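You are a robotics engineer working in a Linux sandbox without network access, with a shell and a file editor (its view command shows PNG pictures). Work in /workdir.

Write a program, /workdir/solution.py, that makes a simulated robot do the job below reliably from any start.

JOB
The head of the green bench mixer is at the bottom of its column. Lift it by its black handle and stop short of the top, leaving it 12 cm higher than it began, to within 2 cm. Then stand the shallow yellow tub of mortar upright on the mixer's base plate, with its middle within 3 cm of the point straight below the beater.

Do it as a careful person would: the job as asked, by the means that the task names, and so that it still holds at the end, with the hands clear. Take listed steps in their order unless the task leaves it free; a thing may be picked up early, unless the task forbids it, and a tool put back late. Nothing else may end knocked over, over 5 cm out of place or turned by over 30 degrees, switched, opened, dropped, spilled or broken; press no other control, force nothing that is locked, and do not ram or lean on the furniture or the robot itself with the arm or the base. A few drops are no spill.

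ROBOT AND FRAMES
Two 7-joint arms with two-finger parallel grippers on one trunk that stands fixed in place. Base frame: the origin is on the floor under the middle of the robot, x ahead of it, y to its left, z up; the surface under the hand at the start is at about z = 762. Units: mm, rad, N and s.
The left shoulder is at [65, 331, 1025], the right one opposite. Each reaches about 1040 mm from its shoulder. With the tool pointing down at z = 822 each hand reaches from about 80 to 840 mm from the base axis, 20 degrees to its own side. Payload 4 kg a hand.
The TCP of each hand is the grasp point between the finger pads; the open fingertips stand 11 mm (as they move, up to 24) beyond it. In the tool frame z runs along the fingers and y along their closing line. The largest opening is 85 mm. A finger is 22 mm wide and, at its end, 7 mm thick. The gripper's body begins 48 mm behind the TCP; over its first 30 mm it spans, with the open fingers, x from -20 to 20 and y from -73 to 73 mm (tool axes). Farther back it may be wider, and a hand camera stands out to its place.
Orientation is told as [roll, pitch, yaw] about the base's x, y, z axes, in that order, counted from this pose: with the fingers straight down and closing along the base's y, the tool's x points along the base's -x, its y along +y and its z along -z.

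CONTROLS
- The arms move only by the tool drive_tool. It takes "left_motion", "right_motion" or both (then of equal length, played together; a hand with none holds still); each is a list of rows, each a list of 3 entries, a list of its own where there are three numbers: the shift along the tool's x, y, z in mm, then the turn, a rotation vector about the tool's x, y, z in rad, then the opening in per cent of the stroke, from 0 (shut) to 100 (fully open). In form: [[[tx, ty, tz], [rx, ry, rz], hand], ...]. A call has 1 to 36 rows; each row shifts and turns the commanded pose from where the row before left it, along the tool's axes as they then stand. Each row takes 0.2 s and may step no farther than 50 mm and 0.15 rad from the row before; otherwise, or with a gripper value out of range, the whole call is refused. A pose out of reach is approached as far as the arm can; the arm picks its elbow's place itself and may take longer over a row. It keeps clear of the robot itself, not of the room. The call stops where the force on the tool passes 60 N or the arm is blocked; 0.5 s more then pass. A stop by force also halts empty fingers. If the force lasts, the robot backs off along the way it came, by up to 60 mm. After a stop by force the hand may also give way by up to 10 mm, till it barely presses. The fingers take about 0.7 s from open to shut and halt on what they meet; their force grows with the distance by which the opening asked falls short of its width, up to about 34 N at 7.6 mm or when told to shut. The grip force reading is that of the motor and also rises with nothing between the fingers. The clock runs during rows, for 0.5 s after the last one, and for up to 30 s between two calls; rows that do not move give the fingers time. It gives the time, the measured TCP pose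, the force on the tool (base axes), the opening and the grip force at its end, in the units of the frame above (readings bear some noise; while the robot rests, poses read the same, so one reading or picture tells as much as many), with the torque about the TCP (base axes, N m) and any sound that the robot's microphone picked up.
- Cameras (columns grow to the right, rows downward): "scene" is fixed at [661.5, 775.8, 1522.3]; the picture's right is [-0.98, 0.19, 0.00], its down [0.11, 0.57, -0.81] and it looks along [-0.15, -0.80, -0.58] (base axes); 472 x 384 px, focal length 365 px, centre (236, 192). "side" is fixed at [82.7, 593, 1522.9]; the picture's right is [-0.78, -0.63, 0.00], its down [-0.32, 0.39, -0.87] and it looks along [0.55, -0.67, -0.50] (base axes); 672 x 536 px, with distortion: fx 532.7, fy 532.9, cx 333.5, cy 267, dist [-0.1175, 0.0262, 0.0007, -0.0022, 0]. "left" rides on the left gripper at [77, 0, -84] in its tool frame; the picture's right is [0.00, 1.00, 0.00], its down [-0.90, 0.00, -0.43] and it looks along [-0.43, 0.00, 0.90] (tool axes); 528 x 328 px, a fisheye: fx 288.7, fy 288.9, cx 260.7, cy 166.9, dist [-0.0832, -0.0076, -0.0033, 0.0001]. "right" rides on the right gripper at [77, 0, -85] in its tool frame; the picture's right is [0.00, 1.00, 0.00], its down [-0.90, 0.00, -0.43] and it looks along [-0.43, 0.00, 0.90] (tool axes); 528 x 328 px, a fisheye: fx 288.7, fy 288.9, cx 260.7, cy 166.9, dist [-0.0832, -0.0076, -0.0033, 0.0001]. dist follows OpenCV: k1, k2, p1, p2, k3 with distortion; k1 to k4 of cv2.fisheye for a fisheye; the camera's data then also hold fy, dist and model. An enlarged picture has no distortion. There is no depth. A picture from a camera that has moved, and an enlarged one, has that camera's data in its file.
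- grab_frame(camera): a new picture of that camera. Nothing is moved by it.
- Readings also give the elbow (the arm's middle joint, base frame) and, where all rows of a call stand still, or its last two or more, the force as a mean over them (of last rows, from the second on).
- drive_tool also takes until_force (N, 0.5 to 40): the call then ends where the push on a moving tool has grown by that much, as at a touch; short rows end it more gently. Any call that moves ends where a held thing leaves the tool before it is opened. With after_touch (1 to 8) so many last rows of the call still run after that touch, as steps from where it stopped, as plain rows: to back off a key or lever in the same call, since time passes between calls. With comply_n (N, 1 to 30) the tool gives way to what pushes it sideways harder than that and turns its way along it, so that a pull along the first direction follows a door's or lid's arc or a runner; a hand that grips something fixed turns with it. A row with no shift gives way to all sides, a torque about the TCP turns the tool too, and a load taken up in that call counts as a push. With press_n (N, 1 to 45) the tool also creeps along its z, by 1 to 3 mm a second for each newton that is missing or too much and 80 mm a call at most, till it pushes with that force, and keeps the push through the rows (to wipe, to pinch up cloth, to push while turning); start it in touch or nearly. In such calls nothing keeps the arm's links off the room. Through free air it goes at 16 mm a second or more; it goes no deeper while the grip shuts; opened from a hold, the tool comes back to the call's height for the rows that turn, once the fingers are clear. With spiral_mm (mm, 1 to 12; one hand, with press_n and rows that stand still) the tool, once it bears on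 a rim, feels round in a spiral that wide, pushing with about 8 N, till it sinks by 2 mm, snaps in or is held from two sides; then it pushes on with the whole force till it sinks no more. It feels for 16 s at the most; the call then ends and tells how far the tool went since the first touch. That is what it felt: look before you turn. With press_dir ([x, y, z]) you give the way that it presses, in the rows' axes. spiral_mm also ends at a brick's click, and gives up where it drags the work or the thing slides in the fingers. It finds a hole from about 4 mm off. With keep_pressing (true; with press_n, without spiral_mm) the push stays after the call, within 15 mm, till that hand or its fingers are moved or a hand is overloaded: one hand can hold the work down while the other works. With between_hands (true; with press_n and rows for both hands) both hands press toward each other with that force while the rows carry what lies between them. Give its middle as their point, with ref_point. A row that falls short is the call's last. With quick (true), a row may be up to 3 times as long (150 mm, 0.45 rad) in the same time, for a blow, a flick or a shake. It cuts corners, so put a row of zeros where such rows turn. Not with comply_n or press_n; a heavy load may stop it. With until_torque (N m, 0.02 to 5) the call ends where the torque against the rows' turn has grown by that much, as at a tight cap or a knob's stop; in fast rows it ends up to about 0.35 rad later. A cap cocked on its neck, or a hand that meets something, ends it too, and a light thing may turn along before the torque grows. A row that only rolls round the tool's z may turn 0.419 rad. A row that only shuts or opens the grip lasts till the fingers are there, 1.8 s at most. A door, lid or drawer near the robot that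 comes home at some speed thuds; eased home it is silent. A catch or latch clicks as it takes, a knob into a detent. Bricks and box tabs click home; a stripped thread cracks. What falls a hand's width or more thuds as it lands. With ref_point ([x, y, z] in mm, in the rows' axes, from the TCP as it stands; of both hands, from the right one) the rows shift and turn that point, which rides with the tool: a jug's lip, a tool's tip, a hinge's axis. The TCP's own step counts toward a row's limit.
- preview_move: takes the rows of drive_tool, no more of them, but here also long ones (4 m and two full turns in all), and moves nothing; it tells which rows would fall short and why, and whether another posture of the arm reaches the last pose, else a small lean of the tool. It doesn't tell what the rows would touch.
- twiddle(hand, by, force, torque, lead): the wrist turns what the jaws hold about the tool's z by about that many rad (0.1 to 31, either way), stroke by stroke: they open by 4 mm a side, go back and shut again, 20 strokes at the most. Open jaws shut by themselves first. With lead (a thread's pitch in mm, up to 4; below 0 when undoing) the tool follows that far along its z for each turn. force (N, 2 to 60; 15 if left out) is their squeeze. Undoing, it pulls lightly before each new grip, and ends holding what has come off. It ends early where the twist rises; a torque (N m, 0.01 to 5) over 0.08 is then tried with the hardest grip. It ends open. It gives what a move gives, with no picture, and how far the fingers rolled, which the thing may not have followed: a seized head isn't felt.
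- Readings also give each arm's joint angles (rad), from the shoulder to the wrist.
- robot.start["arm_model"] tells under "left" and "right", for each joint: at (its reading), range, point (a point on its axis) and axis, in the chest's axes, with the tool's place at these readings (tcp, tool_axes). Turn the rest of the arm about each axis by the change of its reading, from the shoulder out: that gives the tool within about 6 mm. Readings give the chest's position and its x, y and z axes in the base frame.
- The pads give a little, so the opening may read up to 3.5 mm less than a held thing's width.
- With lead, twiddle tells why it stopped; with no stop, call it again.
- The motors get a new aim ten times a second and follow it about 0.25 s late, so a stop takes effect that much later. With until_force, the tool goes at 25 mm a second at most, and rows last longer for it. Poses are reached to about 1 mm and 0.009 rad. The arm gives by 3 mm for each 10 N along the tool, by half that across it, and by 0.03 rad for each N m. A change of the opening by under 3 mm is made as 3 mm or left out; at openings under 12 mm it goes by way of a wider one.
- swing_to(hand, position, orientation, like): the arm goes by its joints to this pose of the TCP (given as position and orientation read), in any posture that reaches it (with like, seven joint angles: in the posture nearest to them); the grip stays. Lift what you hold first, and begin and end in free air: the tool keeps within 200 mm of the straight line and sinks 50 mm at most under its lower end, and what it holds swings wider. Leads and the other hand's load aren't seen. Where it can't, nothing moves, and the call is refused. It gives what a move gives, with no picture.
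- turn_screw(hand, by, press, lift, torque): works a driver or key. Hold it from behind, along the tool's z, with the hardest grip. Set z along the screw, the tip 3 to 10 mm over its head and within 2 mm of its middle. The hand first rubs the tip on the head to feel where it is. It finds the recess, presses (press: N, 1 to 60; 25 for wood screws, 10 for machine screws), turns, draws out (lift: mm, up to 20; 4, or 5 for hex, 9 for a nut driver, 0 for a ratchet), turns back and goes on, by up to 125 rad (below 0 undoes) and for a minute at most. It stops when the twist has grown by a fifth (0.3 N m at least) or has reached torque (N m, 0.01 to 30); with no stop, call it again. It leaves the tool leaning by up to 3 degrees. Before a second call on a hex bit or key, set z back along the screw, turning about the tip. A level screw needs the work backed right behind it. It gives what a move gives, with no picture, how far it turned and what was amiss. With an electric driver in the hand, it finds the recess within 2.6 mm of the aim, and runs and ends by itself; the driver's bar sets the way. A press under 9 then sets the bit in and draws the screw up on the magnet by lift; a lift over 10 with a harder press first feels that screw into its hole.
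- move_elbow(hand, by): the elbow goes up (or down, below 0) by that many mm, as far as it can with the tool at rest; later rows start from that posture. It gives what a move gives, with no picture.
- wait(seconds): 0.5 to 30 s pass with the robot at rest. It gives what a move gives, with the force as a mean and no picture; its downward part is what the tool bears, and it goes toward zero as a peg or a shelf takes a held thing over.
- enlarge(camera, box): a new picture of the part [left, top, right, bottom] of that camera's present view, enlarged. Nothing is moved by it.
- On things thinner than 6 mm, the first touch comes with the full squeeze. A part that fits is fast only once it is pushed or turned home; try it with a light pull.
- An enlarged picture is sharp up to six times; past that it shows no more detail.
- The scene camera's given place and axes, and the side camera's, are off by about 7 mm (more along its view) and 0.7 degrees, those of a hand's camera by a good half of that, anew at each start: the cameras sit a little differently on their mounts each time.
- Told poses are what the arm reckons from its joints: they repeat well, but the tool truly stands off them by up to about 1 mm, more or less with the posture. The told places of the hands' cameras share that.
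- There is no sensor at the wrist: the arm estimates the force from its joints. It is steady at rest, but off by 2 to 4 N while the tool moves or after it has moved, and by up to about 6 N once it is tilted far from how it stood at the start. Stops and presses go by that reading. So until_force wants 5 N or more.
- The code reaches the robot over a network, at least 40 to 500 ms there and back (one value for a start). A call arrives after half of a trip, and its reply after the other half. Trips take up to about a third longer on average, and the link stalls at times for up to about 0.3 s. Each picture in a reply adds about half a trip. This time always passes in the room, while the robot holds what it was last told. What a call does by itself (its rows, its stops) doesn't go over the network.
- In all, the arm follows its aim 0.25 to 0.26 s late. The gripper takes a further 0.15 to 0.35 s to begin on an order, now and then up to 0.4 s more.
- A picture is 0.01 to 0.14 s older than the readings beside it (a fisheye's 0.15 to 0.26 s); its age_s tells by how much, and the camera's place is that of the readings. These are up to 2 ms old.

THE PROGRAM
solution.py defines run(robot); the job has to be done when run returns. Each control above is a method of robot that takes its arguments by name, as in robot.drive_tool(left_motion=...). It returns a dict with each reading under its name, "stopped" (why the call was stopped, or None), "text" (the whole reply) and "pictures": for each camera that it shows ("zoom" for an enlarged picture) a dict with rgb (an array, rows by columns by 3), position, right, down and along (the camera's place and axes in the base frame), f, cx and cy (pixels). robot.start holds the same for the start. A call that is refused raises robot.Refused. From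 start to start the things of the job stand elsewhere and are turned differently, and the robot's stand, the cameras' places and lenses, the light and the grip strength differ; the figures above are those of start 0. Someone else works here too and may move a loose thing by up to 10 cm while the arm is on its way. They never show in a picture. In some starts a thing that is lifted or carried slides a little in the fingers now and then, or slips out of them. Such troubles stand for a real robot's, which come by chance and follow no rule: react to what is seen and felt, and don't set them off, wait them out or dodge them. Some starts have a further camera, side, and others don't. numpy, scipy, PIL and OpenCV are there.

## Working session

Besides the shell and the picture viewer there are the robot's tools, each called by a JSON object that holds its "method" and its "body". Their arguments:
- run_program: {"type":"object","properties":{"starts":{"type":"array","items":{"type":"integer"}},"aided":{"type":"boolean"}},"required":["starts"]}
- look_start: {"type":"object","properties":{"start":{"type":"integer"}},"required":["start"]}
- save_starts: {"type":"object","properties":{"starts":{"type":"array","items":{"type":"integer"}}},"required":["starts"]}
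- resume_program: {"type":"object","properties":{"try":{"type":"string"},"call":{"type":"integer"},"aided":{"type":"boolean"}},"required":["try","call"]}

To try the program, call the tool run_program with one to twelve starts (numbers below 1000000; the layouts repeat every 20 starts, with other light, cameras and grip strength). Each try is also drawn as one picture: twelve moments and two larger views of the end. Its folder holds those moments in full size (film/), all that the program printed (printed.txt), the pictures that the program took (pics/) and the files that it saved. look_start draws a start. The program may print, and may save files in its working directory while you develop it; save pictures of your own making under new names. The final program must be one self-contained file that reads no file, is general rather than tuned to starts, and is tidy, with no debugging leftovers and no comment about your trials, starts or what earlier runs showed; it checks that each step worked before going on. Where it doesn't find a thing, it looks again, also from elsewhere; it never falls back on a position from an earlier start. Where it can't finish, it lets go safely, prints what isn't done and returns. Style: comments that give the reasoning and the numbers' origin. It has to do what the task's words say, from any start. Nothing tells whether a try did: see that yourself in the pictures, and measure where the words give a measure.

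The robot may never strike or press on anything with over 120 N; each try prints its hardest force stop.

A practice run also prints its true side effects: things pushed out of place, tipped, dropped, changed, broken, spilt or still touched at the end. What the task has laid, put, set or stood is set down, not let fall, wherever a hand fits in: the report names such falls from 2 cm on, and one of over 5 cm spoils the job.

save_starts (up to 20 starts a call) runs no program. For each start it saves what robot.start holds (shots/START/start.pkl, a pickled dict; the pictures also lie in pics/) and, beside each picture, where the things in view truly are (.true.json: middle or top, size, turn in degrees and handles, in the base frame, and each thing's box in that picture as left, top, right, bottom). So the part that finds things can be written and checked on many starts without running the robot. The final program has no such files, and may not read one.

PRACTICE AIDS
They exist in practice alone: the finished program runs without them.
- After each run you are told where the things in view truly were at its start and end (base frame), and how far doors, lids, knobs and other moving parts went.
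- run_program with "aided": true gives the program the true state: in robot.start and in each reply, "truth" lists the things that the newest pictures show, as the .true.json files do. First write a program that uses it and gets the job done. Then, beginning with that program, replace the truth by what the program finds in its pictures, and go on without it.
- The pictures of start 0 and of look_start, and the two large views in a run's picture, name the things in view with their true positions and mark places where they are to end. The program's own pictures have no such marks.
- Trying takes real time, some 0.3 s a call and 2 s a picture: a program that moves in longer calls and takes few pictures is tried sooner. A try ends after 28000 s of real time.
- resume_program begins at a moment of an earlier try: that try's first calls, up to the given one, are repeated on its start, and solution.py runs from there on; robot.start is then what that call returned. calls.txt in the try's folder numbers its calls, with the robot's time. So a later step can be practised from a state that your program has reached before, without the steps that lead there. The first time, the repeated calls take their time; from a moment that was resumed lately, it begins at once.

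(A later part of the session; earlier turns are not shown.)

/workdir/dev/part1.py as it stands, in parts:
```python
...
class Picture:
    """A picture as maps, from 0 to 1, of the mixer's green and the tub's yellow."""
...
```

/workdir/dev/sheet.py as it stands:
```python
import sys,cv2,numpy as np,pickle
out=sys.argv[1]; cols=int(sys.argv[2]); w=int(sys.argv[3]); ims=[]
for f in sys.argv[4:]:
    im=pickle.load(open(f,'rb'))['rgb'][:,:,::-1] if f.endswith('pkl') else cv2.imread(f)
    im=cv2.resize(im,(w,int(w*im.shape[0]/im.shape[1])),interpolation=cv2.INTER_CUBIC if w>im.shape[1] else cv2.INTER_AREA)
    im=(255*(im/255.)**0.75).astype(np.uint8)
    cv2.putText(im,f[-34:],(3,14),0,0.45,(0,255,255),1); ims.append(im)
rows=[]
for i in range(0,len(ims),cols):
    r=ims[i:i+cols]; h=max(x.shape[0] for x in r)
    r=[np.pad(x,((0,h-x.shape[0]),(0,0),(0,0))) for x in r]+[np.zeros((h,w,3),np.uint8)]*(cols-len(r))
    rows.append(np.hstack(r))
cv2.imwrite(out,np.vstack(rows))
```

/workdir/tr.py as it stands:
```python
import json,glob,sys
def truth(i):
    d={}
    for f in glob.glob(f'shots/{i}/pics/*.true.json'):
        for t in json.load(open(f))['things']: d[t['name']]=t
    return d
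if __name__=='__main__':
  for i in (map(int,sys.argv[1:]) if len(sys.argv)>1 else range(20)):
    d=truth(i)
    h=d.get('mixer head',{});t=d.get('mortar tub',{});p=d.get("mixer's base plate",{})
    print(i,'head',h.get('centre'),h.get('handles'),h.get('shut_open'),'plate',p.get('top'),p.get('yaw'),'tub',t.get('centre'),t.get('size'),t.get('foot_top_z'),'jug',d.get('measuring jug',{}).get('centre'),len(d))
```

```bash
cd /workdir && P=runs/016_start104/pics; python3 dev/sheet.py tmp/s.png 3 440 $P/048_left.png $P/051_left.png $P/055_left.png $P/064_left.png $P/075_left.png $P/078_left.png $P/082_left.png $P/089_left.png $P/100_left.png $P/103_left.png $P/107_left.png $P/121_left.png
```

```text
(no output)
```

View /workdir/tmp/s.png

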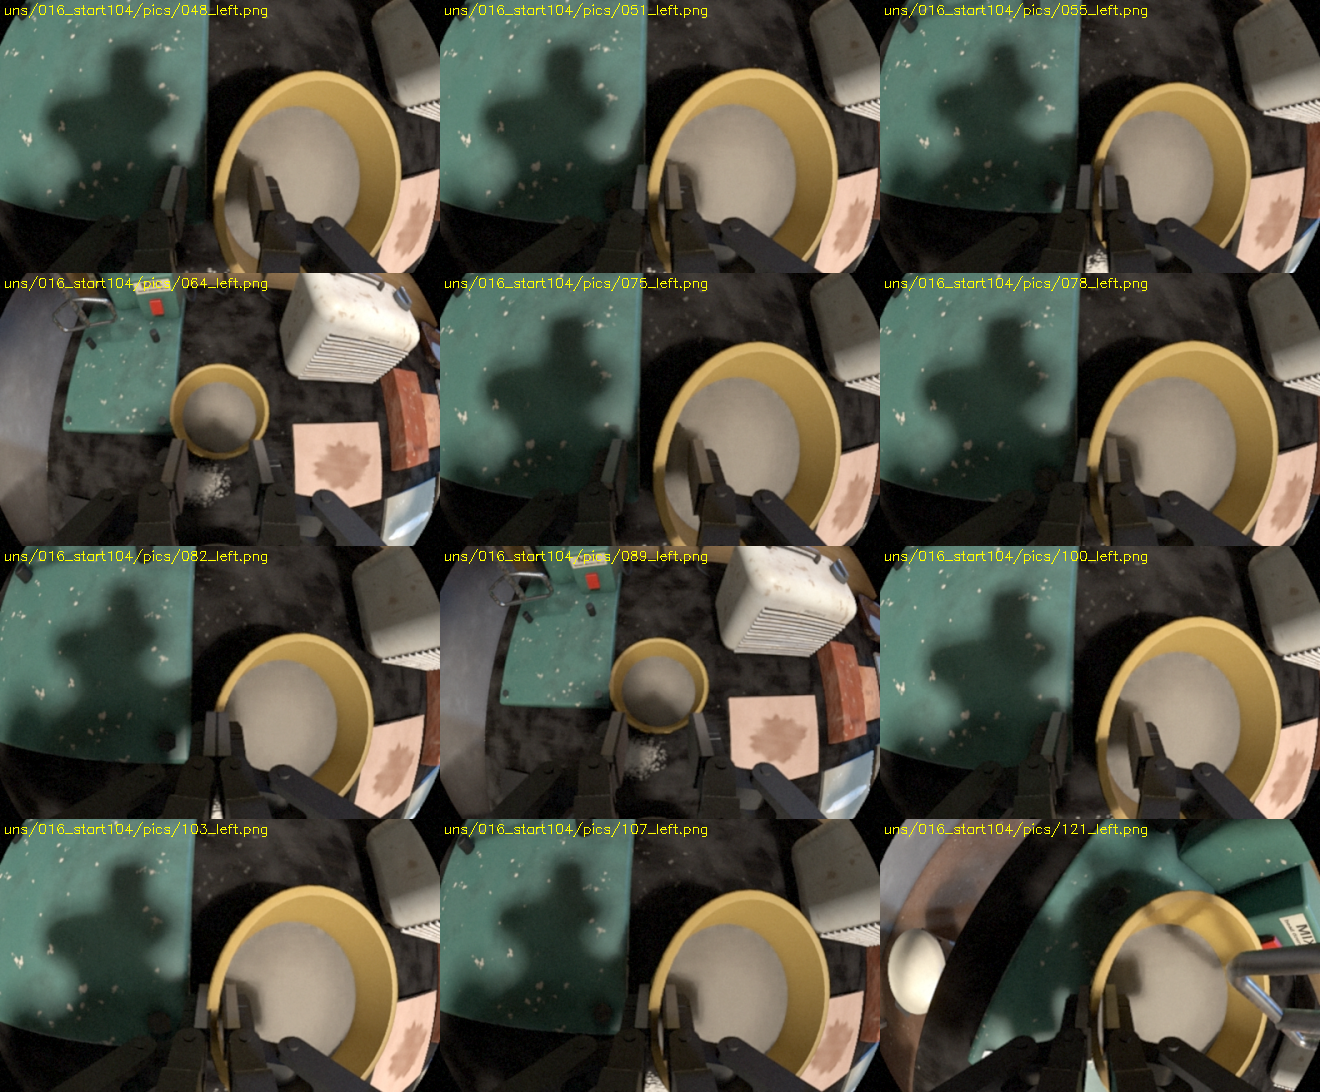

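{"method": "run_program", "body": {"starts": [110,111,112,113,114,115,116,117,118,119]}}

```text
start 110: the program ran to its end; ended at 112 s after 73 calls; force stops 0; side effects: none; picture: runs/017_start110/film.png
truly, at the start (base frame, mm): mixer head middle [795.0, 271.0, 1061.0], slid to 0.0 (shut 0.0, open 170.0); mortar tub middle [617.0, 66.0, 797.0], turned -165.0 degrees; mixer's base plate top [740.0, 270.0, 784.0], turned -90.0 degrees; patched panel middle [360.0, -397.0, 769.0], turned -90.0 degrees; measuring jug middle [330.0, -130.0, 834.0], turned -70.0 degrees; brick middle [625.0, -345.0, 794.0], turned 0.0 degrees; fan heater heat dial middle [770.0, -215.0, 996.0], turned to 0.0 degrees (shut 0.0, open 120.0); skimmed sample panel middle [545.0, -150.0, 769.0], turned -90.0 degrees
truly, at the end (base frame, mm): mixer head middle [795.0, 271.0, 1181.0], slid to 120.0 (shut 0.0, open 170.0); mortar tub middle [733.0, 268.0, 819.0], turned -157.0 degrees; mixer's base plate top [740.0, 270.0, 784.0], turned -90.0 degrees; beater middle [740.0, 270.0, 1041.0], turned to 0.0 degrees (shut 0.0, open 360.0); patched panel middle [360.0, -397.0, 769.0], turned -90.0 degrees; measuring jug middle [330.0, -130.0, 834.0], turned -70.0 degrees; brick middle [625.0, -345.0, 794.0], turned 0.0 degrees; fan heater heat dial middle [770.0, -215.0, 996.0], turned to 0.0 degrees (shut 0.0, open 120.0); skimmed sample panel middle [545.0, -150.0, 769.0], turned -90.0 degrees; bench scale middle [370.0, 300.0, 771.0], turned -90.0 degrees
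truly, parts that move: mixer head slides from 0 (shut) to 170 (open) mm: 0 at the start, 0 to 125 on the way, 120 at the end; fan heater heat dial turns from 0 (shut) to 120 (open) degrees: 0 at the start, 0 to 0 on the way, 0 at the end; beater turns from 0 (shut) to 360 (open) degrees: 0 at the start, 0 to 0 on the way, 0 at the end; mixer switch turns from -8 (shut) to 8 (open) degrees: -8 at the start, -8 to -8 on the way, -8 at the end; bench scale tare button slides from 0 (shut) to 2 (open) mm: -0 at the start, -0 to -0 on the way, -0 at the end; dial turns from 0 (shut) to 355 (open) degrees: 0 at the start, 0 to 0 on the way, 0 at the end; sanding drawer slides from 0 (shut) to 330 (open) mm: 0 at the start, 0 to 0 on the way, 0 at the end
Done: the head is 120 mm up, and the tub stands 8 mm from the point below the beater.

start 111: the program ran to its end; ended at 92 s after 70 calls; force stops 0; side effects: none; picture: runs/017_start111/film.png
truly, at the start (base frame, mm): mixer head middle [845.0, 221.0, 1061.0], slid to 0.0 (shut 0.0, open 170.0); mortar tub middle [662.0, 29.0, 797.0], turned -147.0 degrees; mixer's base plate top [790.0, 220.0, 784.0], turned -90.0 degrees; measuring jug middle [380.0, -180.0, 834.0], turned -70.0 degrees; patched panel middle [410.0, -447.0, 769.0], turned -90.0 degrees; skimmed sample panel middle [595.0, -200.0, 769.0], turned -90.0 degrees
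truly, at the end (base frame, mm): mixer head middle [845.0, 221.0, 1180.0], slid to 118.4 (shut 0.0, open 170.0); mortar tub middle [783.0, 220.0, 819.0], turned -138.0 degrees; mixer's base plate top [790.0, 220.0, 784.0], turned -90.0 degrees; beater middle [790.0, 220.0, 1040.0], turned to 0.0 degrees (shut 0.0, open 360.0); measuring jug middle [380.0, -180.0, 834.0], turned -70.0 degrees; patched panel middle [410.0, -447.0, 769.0], turned -90.0 degrees; skimmed sample panel middle [595.0, -200.0, 769.0], turned -90.0 degrees; bench scale middle [420.0, 250.0, 771.0], turned -90.0 degrees
truly, parts that move: mixer head slides from 0 (shut) to 170 (open) mm: 0 at the start, 0 to 118.4 on the way, 118.4 at the end; beater turns from 0 (shut) to 360 (open) degrees: 0 at the start, 0 to 0 on the way, 0 at the end; mixer switch turns from -8 (shut) to 8 (open) degrees: -8 at the start, -8 to -8 on the way, -8 at the end; bench scale tare button slides from 0 (shut) to 2 (open) mm: -0 at the start, -0 to -0 on the way, -0 at the end; dial turns from 0 (shut) to 355 (open) degrees: 0 at the start, 0 to 0 on the way, 0 at the end; fan heater heat dial turns from 0 (shut) to 120 (open) degrees: 0 at the start, 0 to 0 on the way, 0 at the end; sanding drawer slides from 0 (shut) to 330 (open) mm: 0 at the start, 0 to 0 on the way, 0 at the end
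Done: the head is 119 mm up, and the tub stands 7 mm from the point below the beater.

start 112: the program ran to its end; ended at 95 s after 70 calls; force stops 0; side effects: none; picture: runs/017_start112/film.png
truly, at the start (base frame, mm): mixer head middle [895.0, 220.0, 1061.0], slid to 0.0 (shut 0.0, open 170.0); mortar tub middle [794.0, 11.0, 797.0], turned 175.0 degrees; mixer's base plate top [840.0, 220.0, 784.0], turned -90.0 degrees; measuring jug middle [430.0, -180.0, 834.0], turned -70.0 degrees
truly, at the end (base frame, mm): mixer head middle [895.0, 220.0, 1180.0], slid to 119.0 (shut 0.0, open 170.0); mortar tub middle [839.0, 222.0, 819.0], turned -166.0 degrees; mixer's base plate top [840.0, 220.0, 784.0], turned -90.0 degrees; beater middle [840.0, 220.0, 1040.0], turned to 0.0 degrees (shut 0.0, open 360.0); bench scale middle [470.0, 250.0, 771.0], turned -90.0 degrees
truly, parts that move: mixer head slides from 0 (shut) to 170 (open) mm: 0 at the start, 0 to 119 on the way, 119 at the end; beater turns from 0 (shut) to 360 (open) degrees: 0 at the start, 0 to 0 on the way, 0 at the end; mixer switch turns from -8 (shut) to 8 (open) degrees: -8 at the start, -8 to -8 on the way, -8 at the end; bench scale tare button slides from 0 (shut) to 2 (open) mm: -0 at the start, -0 to -0 on the way, -0 at the end; dial turns from 0 (shut) to 355 (open) degrees: 0 at the start, 0 to 0 on the way, 0 at the end; fan heater heat dial turns from 0 (shut) to 120 (open) degrees: 0 at the start, 0 to 0 on the way, 0 at the end; sanding drawer slides from 0 (shut) to 330 (open) mm: 0 at the start, 0 to 0 on the way, 0 at the end
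Done: the head is 119 mm up, and the tub stands 3 mm from the point below the beater.

start 113: the program ran to its end; ended at 55 s after 32 calls; force stops 0; side effects: none; picture: runs/017_start113/film.png
truly, at the start (base frame, mm): mixer head middle [895.0, 220.0, 1061.0], slid to 0.0 (shut 0.0, open 170.0); mortar tub middle [746.0, 23.0, 797.0], turned -25.0 degrees; mixer's base plate top [840.0, 220.0, 784.0], turned -90.0 degrees; measuring jug middle [430.0, -180.0, 834.0], turned -70.0 degrees
truly, at the end (base frame, mm): mixer head middle [895.0, 220.0, 1061.0], slid to 0.0 (shut 0.0, open 170.0); mortar tub middle [746.0, 23.0, 797.0], turned -25.0 degrees; mixer's base plate top [840.0, 220.0, 784.0], turned -90.0 degrees; beater middle [840.0, 220.0, 921.0], turned to 0.0 degrees (shut 0.0, open 360.0); bench scale middle [470.0, 250.0, 771.0], turned -90.0 degrees; mixer switch middle [933.0, 141.0, 837.0], turned to -8.0 degrees (shut -8.0, open 8.0); mixing pail middle [450.0, 30.0, 822.0], turned -90.0 degrees; bench scale tare button middle [384.0, 195.0, 781.0], slid to -0.0 (shut 0.0, open 2.0)
truly, parts that move: mixer head slides from 0 (shut) to 170 (open) mm: 0 at the start, 0 to 0 on the way, 0 at the end; beater turns from 0 (shut) to 360 (open) degrees: 0 at the start, 0 to 0 on the way, 0 at the end; mixer switch turns from -8 (shut) to 8 (open) degrees: -8 at the start, -8 to -8 on the way, -8 at the end; bench scale tare button slides from 0 (shut) to 2 (open) mm: -0 at the start, -0 to -0 on the way, -0 at the end
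Not done: raising the head and placing the tub (the mixer wasn't found).

start 114: the program ran to its end; ended at 95 s after 72 calls; force stops 0; side effects: none; picture: runs/017_start114/film.png
truly, at the start (base frame, mm): mixer head middle [795.0, 221.0, 1061.0], slid to 0.0 (shut 0.0, open 170.0); mortar tub middle [575.0, 13.0, 797.0], turned -177.0 degrees; mixer's base plate top [740.0, 220.0, 784.0], turned -90.0 degrees; measuring jug middle [330.0, -180.0, 834.0], turned -70.0 degrees; patched panel middle [360.0, -447.0, 769.0], turned -90.0 degrees; skimmed sample panel middle [545.0, -200.0, 769.0], turned -90.0 degrees; brick middle [625.0, -395.0, 794.0], turned 0.0 degrees; fan heater heat dial middle [770.0, -265.0, 996.0], turned to 0.0 degrees (shut 0.0, open 120.0)
truly, at the end (base frame, mm): mixer head middle [795.0, 221.0, 1182.0], slid to 121.0 (shut 0.0, open 170.0); mortar tub middle [739.0, 218.0, 819.0], turned -131.0 degrees; mixer's base plate top [740.0, 220.0, 784.0], turned -90.0 degrees; beater middle [740.0, 220.0, 1042.0], turned to 0.0 degrees (shut 0.0, open 360.0); measuring jug middle [330.0, -180.0, 834.0], turned -70.0 degrees; patched panel middle [360.0, -447.0, 769.0], turned -90.0 degrees; skimmed sample panel middle [545.0, -200.0, 769.0], turned -90.0 degrees; brick middle [625.0, -395.0, 794.0], turned 0.0 degrees; fan heater heat dial middle [770.0, -265.0, 996.0], turned to 0.0 degrees (shut 0.0, open 120.0); bench scale middle [370.0, 250.0, 771.0], turned -90.0 degrees
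truly, parts that move: mixer head slides from 0 (shut) to 170 (open) mm: 0 at the start, 0 to 121 on the way, 121 at the end; fan heater heat dial turns from 0 (shut) to 120 (open) degrees: 0 at the start, 0 to 0 on the way, 0 at the end; beater turns from 0 (shut) to 360 (open) degrees: 0 at the start, 0 to 0 on the way, 0 at the end; mixer switch turns from -8 (shut) to 8 (open) degrees: -8 at the start, -8 to -8 on the way, -8 at the end; bench scale tare button slides from 0 (shut) to 2 (open) mm: -0 at the start, -0 to -0 on the way, -0 at the end; dial turns from 0 (shut) to 355 (open) degrees: 0 at the start, 0 to 0 on the way, 0 at the end
Done: the head is 120 mm up, and the tub stands 3 mm from the point below the beater.

start 115: the program ran to its end; ended at 118 s after 70 calls; force stops 0; side effects: none; picture: runs/017_start115/film.png
truly, at the start (base frame, mm): mixer head middle [895.0, 221.0, 1061.0], slid to 0.0 (shut 0.0, open 170.0); mortar tub middle [679.0, 26.0, 797.0], turned 28.0 degrees; mixer's base plate top [840.0, 220.0, 784.0], turned -90.0 degrees; measuring jug middle [430.0, -180.0, 834.0], turned -70.0 degrees; patched panel middle [460.0, -447.0, 769.0], turned -90.0 degrees
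truly, at the end (base frame, mm): mixer head middle [895.0, 221.0, 1181.0], slid to 119.6 (shut 0.0, open 170.0); mortar tub middle [834.0, 216.0, 819.0], turned 57.0 degrees; mixer's base plate top [840.0, 220.0, 784.0], turned -90.0 degrees; beater middle [840.0, 220.0, 1041.0], turned to 0.0 degrees (shut 0.0, open 360.0); measuring jug middle [430.0, -180.0, 834.0], turned -70.0 degrees; patched panel middle [460.0, -447.0, 769.0], turned -90.0 degrees; bench scale middle [470.0, 250.0, 771.0], turned -90.0 degrees
truly, parts that move: mixer head slides from 0 (shut) to 170 (open) mm: 0 at the start, 0 to 119.6 on the way, 119.6 at the end; beater turns from 0 (shut) to 360 (open) degrees: 0 at the start, 0 to 0 on the way, 0 at the end; bench scale tare button slides from 0 (shut) to 2 (open) mm: -0 at the start, -0 to -0 on the way, -0 at the end; mixer switch turns from -8 (shut) to 8 (open) degrees: -8 at the start, -8 to -8 on the way, -8 at the end; dial turns from 0 (shut) to 355 (open) degrees: 0 at the start, 0 to 0 on the way, 0 at the end; sanding drawer slides from 0 (shut) to 330 (open) mm: 0 at the start, 0 to 0 on the way, 0 at the end; fan heater heat dial turns from 0 (shut) to 120 (open) degrees: 0 at the start, 0 to 0 on the way, 0 at the end
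Done: the head is 120 mm up, and the tub stands 8 mm from the point below the beater.

start 116: the program ran to its end; ended at 102 s after 70 calls; force stops 0; side effects: none; picture: runs/017_start116/film.png
truly, at the start (base frame, mm): mixer head middle [895.0, 271.0, 1061.0], slid to 0.0 (shut 0.0, open 170.0); mortar tub middle [703.0, 62.0, 797.0], turned 74.0 degrees; mixer's base plate top [840.0, 270.0, 784.0], turned -90.0 degrees; measuring jug middle [430.0, -130.0, 834.0], turned -70.0 degrees; patched panel middle [460.0, -397.0, 769.0], turned -90.0 degrees
truly, at the end (base frame, mm): mixer head middle [895.0, 271.0, 1181.0], slid to 119.6 (shut 0.0, open 170.0); mortar tub middle [834.0, 267.0, 819.0], turned 92.0 degrees; mixer's base plate top [840.0, 270.0, 784.0], turned -90.0 degrees; beater middle [840.0, 270.0, 1041.0], turned to 0.0 degrees (shut 0.0, open 360.0); measuring jug middle [430.0, -130.0, 834.0], turned -70.0 degrees; patched panel middle [460.0, -397.0, 769.0], turned -90.0 degrees; bench scale middle [470.0, 300.0, 771.0], turned -90.0 degrees
truly, parts that move: mixer head slides from 0 (shut) to 170 (open) mm: 0 at the start, 0 to 119.6 on the way, 119.6 at the end; beater turns from 0 (shut) to 360 (open) degrees: 0 at the start, 0 to 0 on the way, 0 at the end; mixer switch turns from -8 (shut) to 8 (open) degrees: -8 at the start, -8 to -8 on the way, -8 at the end; bench scale tare button slides from 0 (shut) to 2 (open) mm: -0 at the start, -0 to -0 on the way, -0 at the end; dial turns from 0 (shut) to 355 (open) degrees: 0 at the start, 0 to 0 on the way, 0 at the end; fan heater heat dial turns from 0 (shut) to 120 (open) degrees: 0 at the start, 0 to 0 on the way, 0 at the end; sanding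 drawer slides from 0 (shut) to 330 (open) mm: 0 at the start, 0 to 0 on the way, 0 at the end
Done: the head is 120 mm up, and the tub stands 8 mm from the point below the beater.

start 117: the program ran to its end; ended at 98 s after 72 calls; force stops 0; side effects: none; picture: runs/017_start117/film.png
truly, at the start (base frame, mm): mixer head middle [845.0, 221.0, 1061.0], slid to 0.0 (shut 0.0, open 170.0); mortar tub middle [653.0, 1.0, 797.0], turned 6.0 degrees; mixer's base plate top [790.0, 220.0, 784.0], turned -90.0 degrees; measuring jug middle [380.0, -180.0, 834.0], turned -70.0 degrees; patched panel middle [410.0, -447.0, 769.0], turned -90.0 degrees; skimmed sample panel middle [595.0, -200.0, 769.0], turned -90.0 degrees
truly, at the end (base frame, mm): mixer head middle [845.0, 221.0, 1181.0], slid to 119.5 (shut 0.0, open 170.0); mortar tub middle [790.0, 220.0, 819.0], turned 42.0 degrees; mixer's base plate top [790.0, 220.0, 784.0], turned -90.0 degrees; beater middle [790.0, 220.0, 1041.0], turned to 0.0 degrees (shut 0.0, open 360.0); measuring jug middle [380.0, -180.0, 834.0], turned -70.0 degrees; patched panel middle [410.0, -447.0, 769.0], turned -90.0 degrees; skimmed sample panel middle [595.0, -200.0, 769.0], turned -90.0 degrees; bench scale middle [420.0, 250.0, 771.0], turned -90.0 degrees
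truly, parts that move: mixer head slides from 0 (shut) to 170 (open) mm: 0 at the start, 0 to 119.5 on the way, 119.5 at the end; beater turns from 0 (shut) to 360 (open) degrees: 0 at the start, 0 to 0 on the way, 0 at the end; mixer switch turns from -8 (shut) to 8 (open) degrees: -8 at the start, -8 to -8 on the way, -8 at the end; bench scale tare button slides from 0 (shut) to 2 (open) mm: -0 at the start, -0 to -0 on the way, -0 at the end; dial turns from 0 (shut) to 355 (open) degrees: 0 at the start, 0 to 0 on the way, 0 at the end; fan heater heat dial turns from 0 (shut) to 120 (open) degrees: 0 at the start, 0 to 0 on the way, 0 at the end; sanding drawer slides from 0 (shut) to 330 (open) mm: 0 at the start, 0 to 0 on the way, 0 at the end
Done: the head is 120 mm up, and the tub stands 2 mm from the point below the beater.

start 118: the program ran to its end; ended at 99 s after 70 calls; force stops 0; side effects: none; picture: runs/017_start118/film.png
truly, at the start (base frame, mm): mixer head middle [845.0, 220.0, 1061.0], slid to 0.0 (shut 0.0, open 170.0); mortar tub middle [621.0, 44.0, 797.0], turned 172.0 degrees; mixer's base plate top [790.0, 220.0, 784.0], turned -90.0 degrees; measuring jug middle [380.0, -180.0, 834.0], turned -70.0 degrees
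truly, at the end (base frame, mm): mixer head middle [845.0, 220.0, 1181.0], slid to 119.4 (shut 0.0, open 170.0); mortar tub middle [787.0, 219.0, 819.0], turned -161.0 degrees; mixer's base plate top [790.0, 220.0, 784.0], turned -90.0 degrees; beater middle [790.0, 220.0, 1041.0], turned to 0.0 degrees (shut 0.0, open 360.0); bench scale middle [420.0, 250.0, 771.0], turned -90.0 degrees
truly, parts that move: mixer head slides from 0 (shut) to 170 (open) mm: 0 at the start, 0 to 119.4 on the way, 119.4 at the end; beater turns from 0 (shut) to 360 (open) degrees: 0 at the start, 0 to 0 on the way, 0 at the end; mixer switch turns from -8 (shut) to 8 (open) degrees: -8 at the start, -8 to -8 on the way, -8 at the end; bench scale tare button slides from 0 (shut) to 2 (open) mm: -0 at the start, -0 to -0 on the way, -0 at the end; dial turns from 0 (shut) to 355 (open) degrees: 0 at the start, 0 to 0 on the way, 0 at the end; sanding drawer slides from 0 (shut) to 330 (open) mm: 0 at the start, 0 to 0 on the way, 0 at the end; fan heater heat dial turns from 0 (shut) to 120 (open) degrees: 0 at the start, 0 to 0 on the way, 0 at the end
Done: the head is 119 mm up, and the tub stands 6 mm from the point below the beater.

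start 119: the program ran to its end; ended at 102 s after 70 calls; force stops 0; side effects: none; picture: runs/017_start119/film.png
truly, at the start (base frame, mm): mixer head middle [845.0, 271.0, 1061.0], slid to 0.0 (shut 0.0, open 170.0); mortar tub middle [582.0, 116.0, 797.0], turned -177.0 degrees; mixer's base plate top [790.0, 270.0, 784.0], turned -90.0 degrees; measuring jug middle [380.0, -130.0, 834.0], turned -70.0 degrees; patched panel middle [410.0, -397.0, 769.0], turned -90.0 degrees
truly, at the end (base frame, mm): mixer head middle [845.0, 271.0, 1181.0], slid to 120.1 (shut 0.0, open 170.0); mortar tub middle [785.0, 270.0, 819.0], turned -147.0 degrees; mixer's base plate top [790.0, 270.0, 784.0], turned -90.0 degrees; beater middle [790.0, 270.0, 1041.0], turned to 0.0 degrees (shut 0.0, open 360.0); measuring jug middle [380.0, -130.0, 834.0], turned -70.0 degrees; patched panel middle [410.0, -397.0, 769.0], turned -90.0 degrees; bench scale middle [420.0, 300.0, 771.0], turned -90.0 degrees
truly, parts that move: mixer head slides from 0 (shut) to 170 (open) mm: 0 at the start, 0 to 120.1 on the way, 120.1 at the end; beater turns from 0 (shut) to 360 (open) degrees: 0 at the start, 0 to 0 on the way, 0 at the end; mixer switch turns from -8 (shut) to 8 (open) degrees: -8 at the start, -8 to -8 on the way, -8 at the end; bench scale tare button slides from 0 (shut) to 2 (open) mm: -0 at the start, -0 to -0 on the way, -0 at the end; dial turns from 0 (shut) to 355 (open) degrees: 0 at the start, 0 to 0 on the way, 0 at the end; sanding drawer slides from 0 (shut) to 330 (open) mm: 0 at the start, 0 to 0 on the way, 0 at the end
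Done: the head is 120 mm up, and the tub stands 6 mm from the point below the beater.
```

```bash
cd /workdir && P=runs/017_start113/pics; ls $P | tr '\n' ' '; cat runs/017_start113/calls.txt | tr '\n' ';'; python3 dev/sheet.py tmp/s.png 3 440 $P/*.png; cat $P/004_left.json; cat dev/cal3.py; cat dev/harness.py
```

```text
000_left.json 000_left.png 000_right.json 000_right.png 000_scene.json 000_scene.png 000_side.json 000_side.png 005_left.json 005_left.png 010_left.json 010_left.png 015_left.json 015_left.png 020_left.json 020_left.png 025_left.json 025_left.png 030_left.json 030_left.png 035_left.json 035_left.png 040_left.json 040_left.png 1 3.2 s drive_tool;2 9.8 s swing_to;3 11.0 s wait;4 11.1 s grab_frame;5 11.7 s preview_move;6 14.7 s drive_tool;7 15.9 s wait;8 16.0 s grab_frame;9 18.8 s drive_tool;10 22.8 s swing_to;11 24.0 s wait;12 24.1 s grab_frame;13 24.6 s preview_move;14 27.6 s drive_tool;15 28.8 s wait;16 28.9 s grab_frame;17 31.7 s drive_tool;18 37.2 s swing_to;19 38.3 s wait;20 38.5 s grab_frame;21 38.9 s preview_move;22 42.6 s drive_tool;23 43.8 s wait;24 43.9 s grab_frame;25 46.5 s drive_tool;26 49.4 s swing_to;27 50.6 s wait;28 50.8 s grab_frame;29 51.2 s preview_move;30 54.0 s drive_tool;31 55.1 s wait;32 55.3 s grab_frame;import sys,pickle,glob,time; sys.path.insert(0,'dev'); sys.path.insert(0,'.')
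import part1 as S
from part1 import *
from tr import truth
np.set_printoptions(precision=1,suppress=True,linewidth=200)
L=lambda f:pickle.load(open(f,'rb'))
Q=[0]; og,ol=S.best_on_grid,S.least_squares
def bg(*a):
    r=og(*a); Q[0]=r[1]; return r
def ls(*a,**k):
    r=ol(*a,**k); Q[0]=np.sum(abs(r.fun[6:])<2)/120 if len(r.x)==9 else np.sum(abs(r.fun)<2.5)/144; return r
S.best_on_grid=bg; S.least_squares=ls
R={}
def add(n,*v): R.setdefault(n,[]).append(np.r_[v+(Q[0]*100,)])
def report():
    for k,a in R.items():
        a=np.array(a,float); print(k,len(a),'mean',np.nanmean(a,0),'min',np.nanmin(a,0),'max',np.nanmax(a,0),'nan',np.isnan(a).any(1).sum())
if __name__=='__main__':
  for d in sorted(glob.glob('runs/008_*')):
    t=truth(int(d.split('start')[1])); B=np.array(t["mixer's base plate"]['top']); T=np.array(t['mortar tub']['centre'])+[0,0,35]
    V=[Picture(L(f'{d}/{n}.pkl')) for n in('v0','right','near')]
    t0=time.time(); m=search_mixer(V[0]); add('search',m.place-B,np.degrees(m.axes[1,0]),time.time()-t0)
    t0=time.time(); m,e=fit_mixer(V,m); add('fit',m.place-B,np.degrees(m.axes[1,0]),time.time()-t0)
    for n in('handle','far'): add('head'+n,fit_head_height(Picture(L(f'{d}/{n}.pkl'),e),m))
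    for n in('tub','stand','far'):
        P=Picture(L(f'{d}/{n}.pkl'),e); u=search_tub(P,m); u=u and fit_tub(P,u); add('tub'+n,*((u.place-T,np.degrees(tilt_of(u))) if u else [np.nan]*4))
  report()


import pickle as _pk, sys as _sys
_run=run
class _Proxy:
    def __init__(s,r): s.r=r; s.start=r.start; s.Refused=r.Refused; s.f=open('log.txt','w'); s.n=0
    def __getattr__(s,name):
        def call(**k):
            st=[]; f=_sys._getframe(1)
            while f and f.f_code.co_name!='do': st.append(f.f_code.co_name); f=f.f_back
            who='<'.join(x for x in st[:5] if x not in('move','grab','place_tub','w'))
            if name in _HOOK: _HOOK[name](s,who,k)
            r=getattr(s.r,name)(**k); s.n+=1; o=f'{s.n} {name[:5]} {who}'
            if name in('drive_tool','swing_to'):
                o+=f" t={r['clock']} p={r['left_position']} F={r['left_force']} gap={r['left_finger_gap']} q={np.round(r['left_joint angles'],1).tolist()}".replace(', ',',')
            loc=_sys._getframe(1).f_locals
            if name=='drive_tool' and 'left_motion' in k and 'poses' in loc:
                e=length(loc['poses'][-1].place-r['left_position'])
                if e>3: o+=f' OFF{e:.0f}'
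            o+=' '+'|'.join(l for l in r['text'].split('\n') if not l.startswith(('left_','right_','chest','clock','left joints','right joints','taken','every row','truth')))[:300]
            if name=='grab_frame':
                p=dict(r['pictures'][k['camera']]); p['truth']=r.get('truth'); p['who']=who; _pk.dump(p,open(f'p{s.n:03d}.pkl','wb'))
                o+=' '.join(f"TRUE {t['centre']} tilt {t['tilt']}" if 'tilt' in t else f"HEAD {t['now']}" for t in (r.get('truth') or []) if t['name'] in('mortar tub','mixer head'))
            if name!='wait' and not(name=='preview_move' and 'every row' in r['text']): s.log(o)
            return r
        return call
    def log(s,o): s.f.write(o+'\n'); s.f.flush()
_HOOK={}
def run(robot):
    P=_Proxy(robot); g=globals()
    def wrap(n):
        f=g[n]
        def w(*a,**k):
            r0=r=f(*a,**k)
            if n=='fit_mixer' and r: P.log(f'     mount {r[1][:3].round(1)} {np.degrees(r[1][3:]).round(2)}'); r=r[0]
            P.log(f'     {n} '+(f'{r.place.round(1)} tilt {np.degrees(tilt_of(r)):.1f} yaw {np.degrees(np.arctan2(r.axes[1,0],r.axes[0,0])):.1f}' if isinstance(r,Pose) else str(r))+f' Q{Q[0]:.2f}'); return r0
        g[n]=w
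    Q=[0]; og,ol=best_on_grid,least_squares
    def bg(*a):
        r=og(*a); Q[0]=r[1]; return r
    def ls(*a,**k):
        r=ol(*a,**k); Q[0]=np.sum(abs(r.fun[6:])<2)/120 if len(r.x)==9 else np.sum(abs(r.fun)<2.5)/144; return r
    g['best_on_grid']=bg; g['least_squares']=ls
    for n in('fit_mixer','search_mixer','search_tub','fit_tub','fit_head_height'): wrap(n)
    _run(P)cat: runs/017_start113/pics/004_left.json: No such file or directory
```

View /workdir/tmp/s.png

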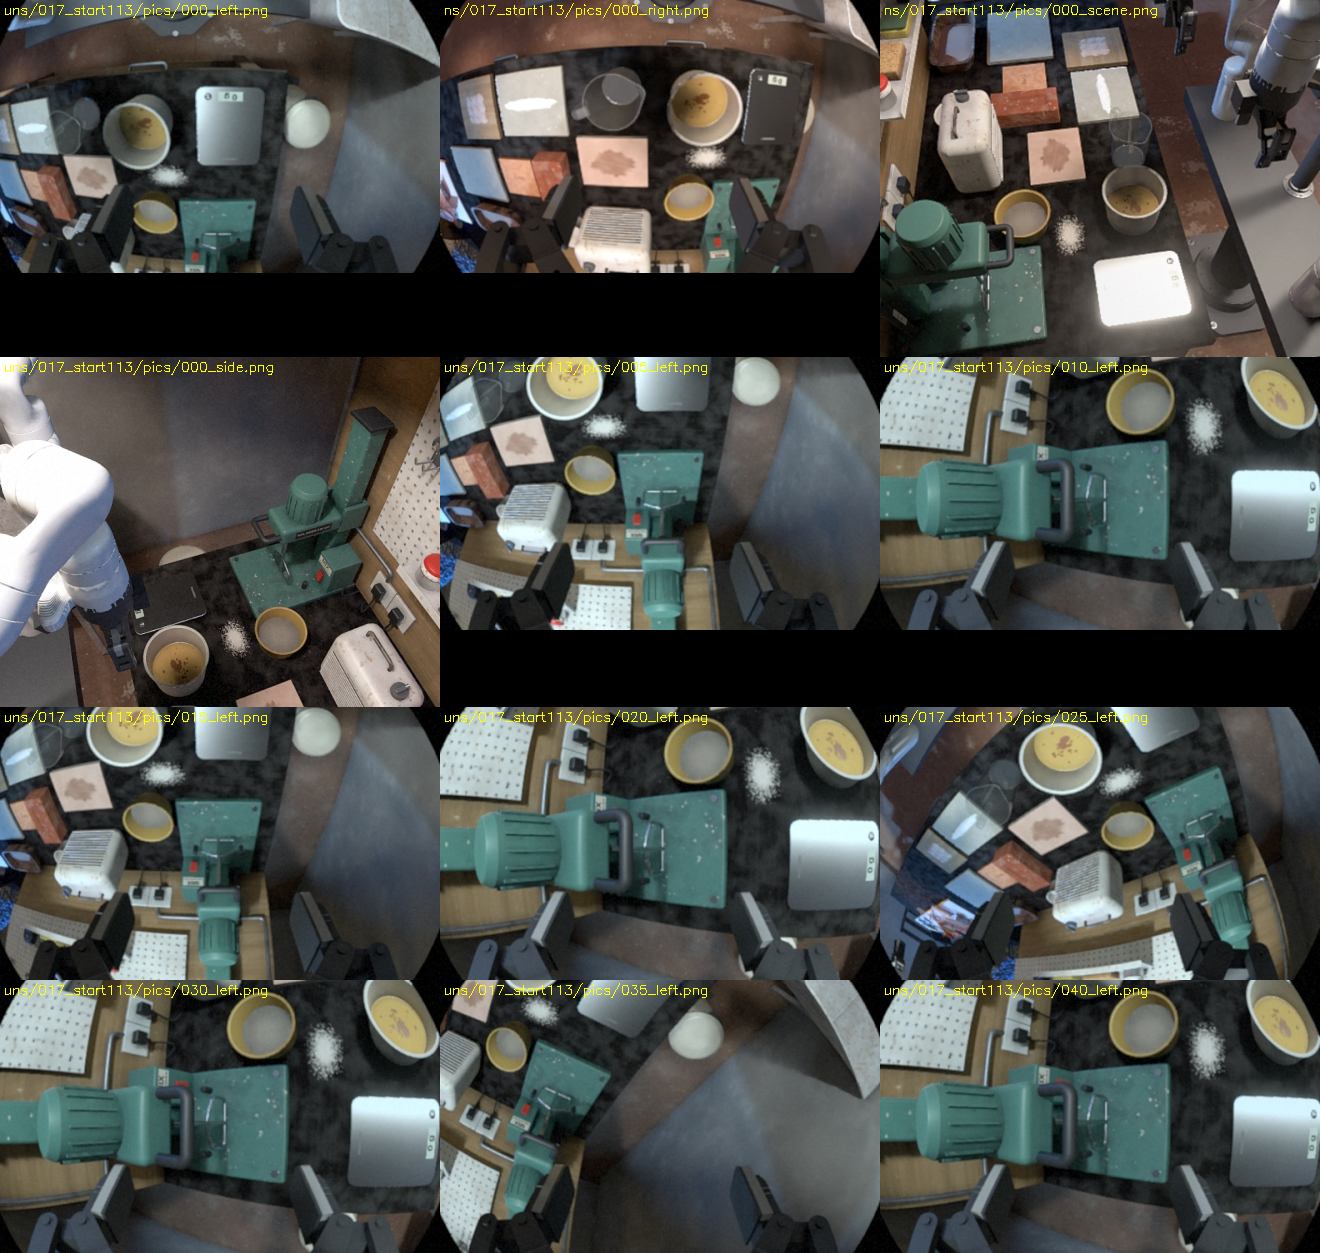

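```bash
cd /workdir && cat runs/017_start113/pics/005_left.json; echo; cat > dev/ld.py <<'E'
import json,numpy as np
from PIL import Image
def load(f):
    d=json.load(open(f.replace('.png','.json')))
    d['rgb']=np.array(Image.open(f).convert('RGB'))
    return d
E
ls shots | tr '\n' ' '; ls shots/0 shots/0/pics; cat dev/tr.py
```

```text
{"position": [311.3, 211.1, 1300.9], "right": [0.0235, 0.9997, 0.0046], "down": [0.667, -0.019, 0.7449], "along": [0.7447, -0.0144, -0.6672], "f": 288.7, "cx": 260.7, "cy": 166.9, "fy": 288.9, "dist": [-0.0832, -0.0076, -0.0033, 0.0001], "model": "fisheye", "age_s": 0.165}
0 1 10 11 12 13 14 15 16 17 18 19 2 20 21 22 23 24 25 26 27 28 29 3 30 31 32 33 34 35 36 37 38 39 4 5 6 7 8 9 shots/0:
pics
start.pkl

shots/0/pics:
000_left.json
000_left.png
000_left.true.json
000_right.json
000_right.png
000_right.true.json
000_scene.json
000_scene.png
000_scene.true.json
000_side.json
000_side.png
000_side.true.jsoncat: dev/tr.py: No such file or directory
```

```bash
cd /workdir && cat tr.py; cat > dev/ld.py <<'E'
import json,numpy as np
from PIL import Image
def load(f):
    d=json.load(open(f.replace('.png','.json')))
    for k in('position','right','down','along'): d[k]=np.array(d[k],float)
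    d['rgb']=np.array(Image.open(f).convert('RGB'))
    return d
E
python3 - <<'E'
import sys; sys.path.insert(0,'dev')
from part1 import *
from ld import load
rows=[]
for f in ['runs/017_start113/pics/005_left.png','runs/017_start113/pics/010_left.png','runs/016_start104/pics/009_left.png']:
    P=Picture(load(f))
    g=lambda m:np.repeat((m*255).astype(np.uint8)[...,None],3,2)
    rows.append(np.hstack([P.data['rgb'],g(P.green),g(P.yellow)]))
cv2.imwrite('tmp/s.png',np.vstack(rows)[...,::-1])
E
```

```text
import json,glob,sys
def truth(i):
    d={}
    for f in glob.glob(f'shots/{i}/pics/*.true.json'):
        for t in json.load(open(f))['things']: d[t['name']]=t
    return d
if __name__=='__main__':
  for i in (map(int,sys.argv[1:]) if len(sys.argv)>1 else range(20)):
    d=truth(i)
    h=d.get('mixer head',{});t=d.get('mortar tub',{});p=d.get("mixer's base plate",{})
    print(i,'head',h.get('centre'),h.get('handles'),h.get('shut_open'),'plate',p.get('top'),p.get('yaw'),'tub',t.get('centre'),t.get('size'),t.get('foot_top_z'),'jug',d.get('measuring jug',{}).get('centre'),len(d))
```

View /workdir/tmp/s.png

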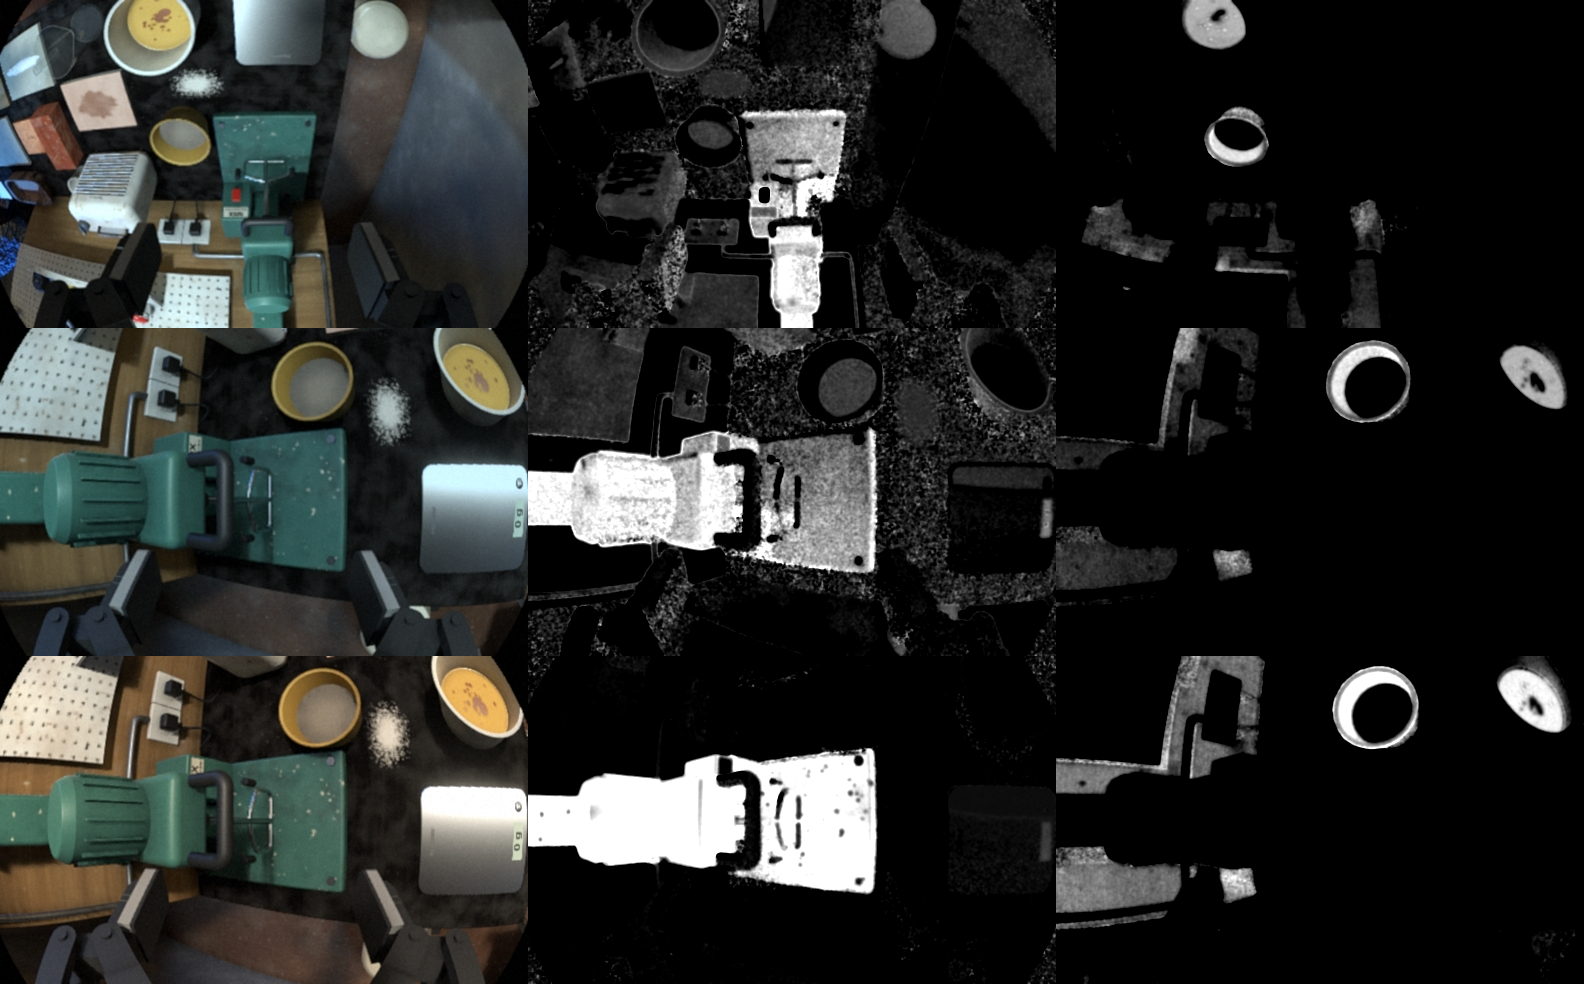

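{"method": "save_starts", "body": {"starts": [113,201,202,203,204,205,206,207,208,209,210,211,212,213,214,215,216,217,218,219]}}

```text
shots/113: start.pkl, pics/000_scene.true.json, pics/000_right.true.json, pics/000_left.true.json, pics/000_side.true.json
shots/201: start.pkl, pics/000_scene.true.json, pics/000_right.true.json, pics/000_left.true.json, pics/000_side.true.json
shots/202: start.pkl, pics/000_scene.true.json, pics/000_right.true.json, pics/000_left.true.json, pics/000_side.true.json
shots/203: start.pkl, pics/000_scene.true.json, pics/000_right.true.json, pics/000_left.true.json, pics/000_side.true.json
shots/204: start.pkl, pics/000_scene.true.json, pics/000_right.true.json, pics/000_left.true.json, pics/000_side.true.json
shots/205: start.pkl, pics/000_scene.true.json, pics/000_right.true.json, pics/000_left.true.json, pics/000_side.true.json
shots/206: start.pkl, pics/000_scene.true.json, pics/000_right.true.json, pics/000_left.true.json, pics/000_side.true.json
shots/207: start.pkl, pics/000_scene.true.json, pics/000_right.true.json, pics/000_left.true.json, pics/000_side.true.json
shots/208: start.pkl, pics/000_scene.true.json, pics/000_right.true.json, pics/000_left.true.json, pics/000_side.true.json
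shots/209: start.pkl, pics/000_scene.true.json, pics/000_right.true.json, pics/000_left.true.json, pics/000_side.true.json
shots/210: start.pkl, pics/000_scene.true.json, pics/000_right.true.json, pics/000_left.true.json, pics/000_side.true.json
shots/211: start.pkl, pics/000_scene.true.json, pics/000_right.true.json, pics/000_left.true.json, pics/000_side.true.json
shots/212: start.pkl, pics/000_scene.true.json, pics/000_right.true.json, pics/000_left.true.json, pics/000_side.true.json
shots/213: start.pkl, pics/000_scene.true.json, pics/000_right.true.json, pics/000_left.true.json, pics/000_side.true.json
shots/214: start.pkl, pics/000_scene.true.json, pics/000_right.true.json, pics/000_left.true.json, pics/000_side.true.json
shots/215: start.pkl, pics/000_scene.true.json, pics/000_right.true.json, pics/000_left.true.json, pics/000_side.true.json
shots/216: start.pkl, pics/000_scene.true.json, pics/000_right.true.json, pics/000_left.true.json, pics/000_side.true.json
shots/217: start.pkl, pics/000_scene.true.json, pics/000_right.true.json, pics/000_left.true.json, pics/000_side.true.json
shots/218: start.pkl, pics/000_scene.true.json, pics/000_right.true.json, pics/000_left.true.json, pics/000_side.true.json
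shots/219: start.pkl, pics/000_scene.true.json, pics/000_right.true.json, pics/000_left.true.json, pics/000_side.true.json
```

{"method": "save_starts", "body": {"starts": [220,221,222,223,224,225,226,227,228,229,230,231,232,233,234,235,236,237,238,239]}}

```text
shots/220: start.pkl, pics/000_scene.true.json, pics/000_right.true.json, pics/000_left.true.json, pics/000_side.true.json
shots/221: start.pkl, pics/000_scene.true.json, pics/000_right.true.json, pics/000_left.true.json, pics/000_side.true.json
shots/222: start.pkl, pics/000_scene.true.json, pics/000_right.true.json, pics/000_left.true.json, pics/000_side.true.json
shots/223: start.pkl, pics/000_scene.true.json, pics/000_right.true.json, pics/000_left.true.json, pics/000_side.true.json
shots/224: start.pkl, pics/000_scene.true.json, pics/000_right.true.json, pics/000_left.true.json, pics/000_side.true.json
shots/225: start.pkl, pics/000_scene.true.json, pics/000_right.true.json, pics/000_left.true.json, pics/000_side.true.json
shots/226: start.pkl, pics/000_scene.true.json, pics/000_right.true.json, pics/000_left.true.json, pics/000_side.true.json
shots/227: start.pkl, pics/000_scene.true.json, pics/000_right.true.json, pics/000_left.true.json, pics/000_side.true.json
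shots/228: start.pkl, pics/000_scene.true.json, pics/000_right.true.json, pics/000_left.true.json, pics/000_side.true.json
shots/229: start.pkl, pics/000_scene.true.json, pics/000_right.true.json, pics/000_left.true.json, pics/000_side.true.json
shots/230: start.pkl, pics/000_scene.true.json, pics/000_right.true.json, pics/000_left.true.json, pics/000_side.true.json
shots/231: start.pkl, pics/000_scene.true.json, pics/000_right.true.json, pics/000_left.true.json, pics/000_side.true.json
shots/232: start.pkl, pics/000_scene.true.json, pics/000_right.true.json, pics/000_left.true.json, pics/000_side.true.json
shots/233: start.pkl, pics/000_scene.true.json, pics/000_right.true.json, pics/000_left.true.json, pics/000_side.true.json
shots/234: start.pkl, pics/000_scene.true.json, pics/000_right.true.json, pics/000_left.true.json, pics/000_side.true.json
shots/235: start.pkl, pics/000_scene.true.json, pics/000_right.true.json, pics/000_left.true.json, pics/000_side.true.json
shots/236: start.pkl, pics/000_scene.true.json, pics/000_right.true.json, pics/000_left.true.json, pics/000_side.true.json
shots/237: start.pkl, pics/000_scene.true.json, pics/000_right.true.json, pics/000_left.true.json, pics/000_side.true.json
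shots/238: start.pkl, pics/000_scene.true.json, pics/000_right.true.json, pics/000_left.true.json, pics/000_side.true.json
shots/239: start.pkl, pics/000_scene.true.json, pics/000_right.true.json, pics/000_left.true.json, pics/000_side.true.json
```

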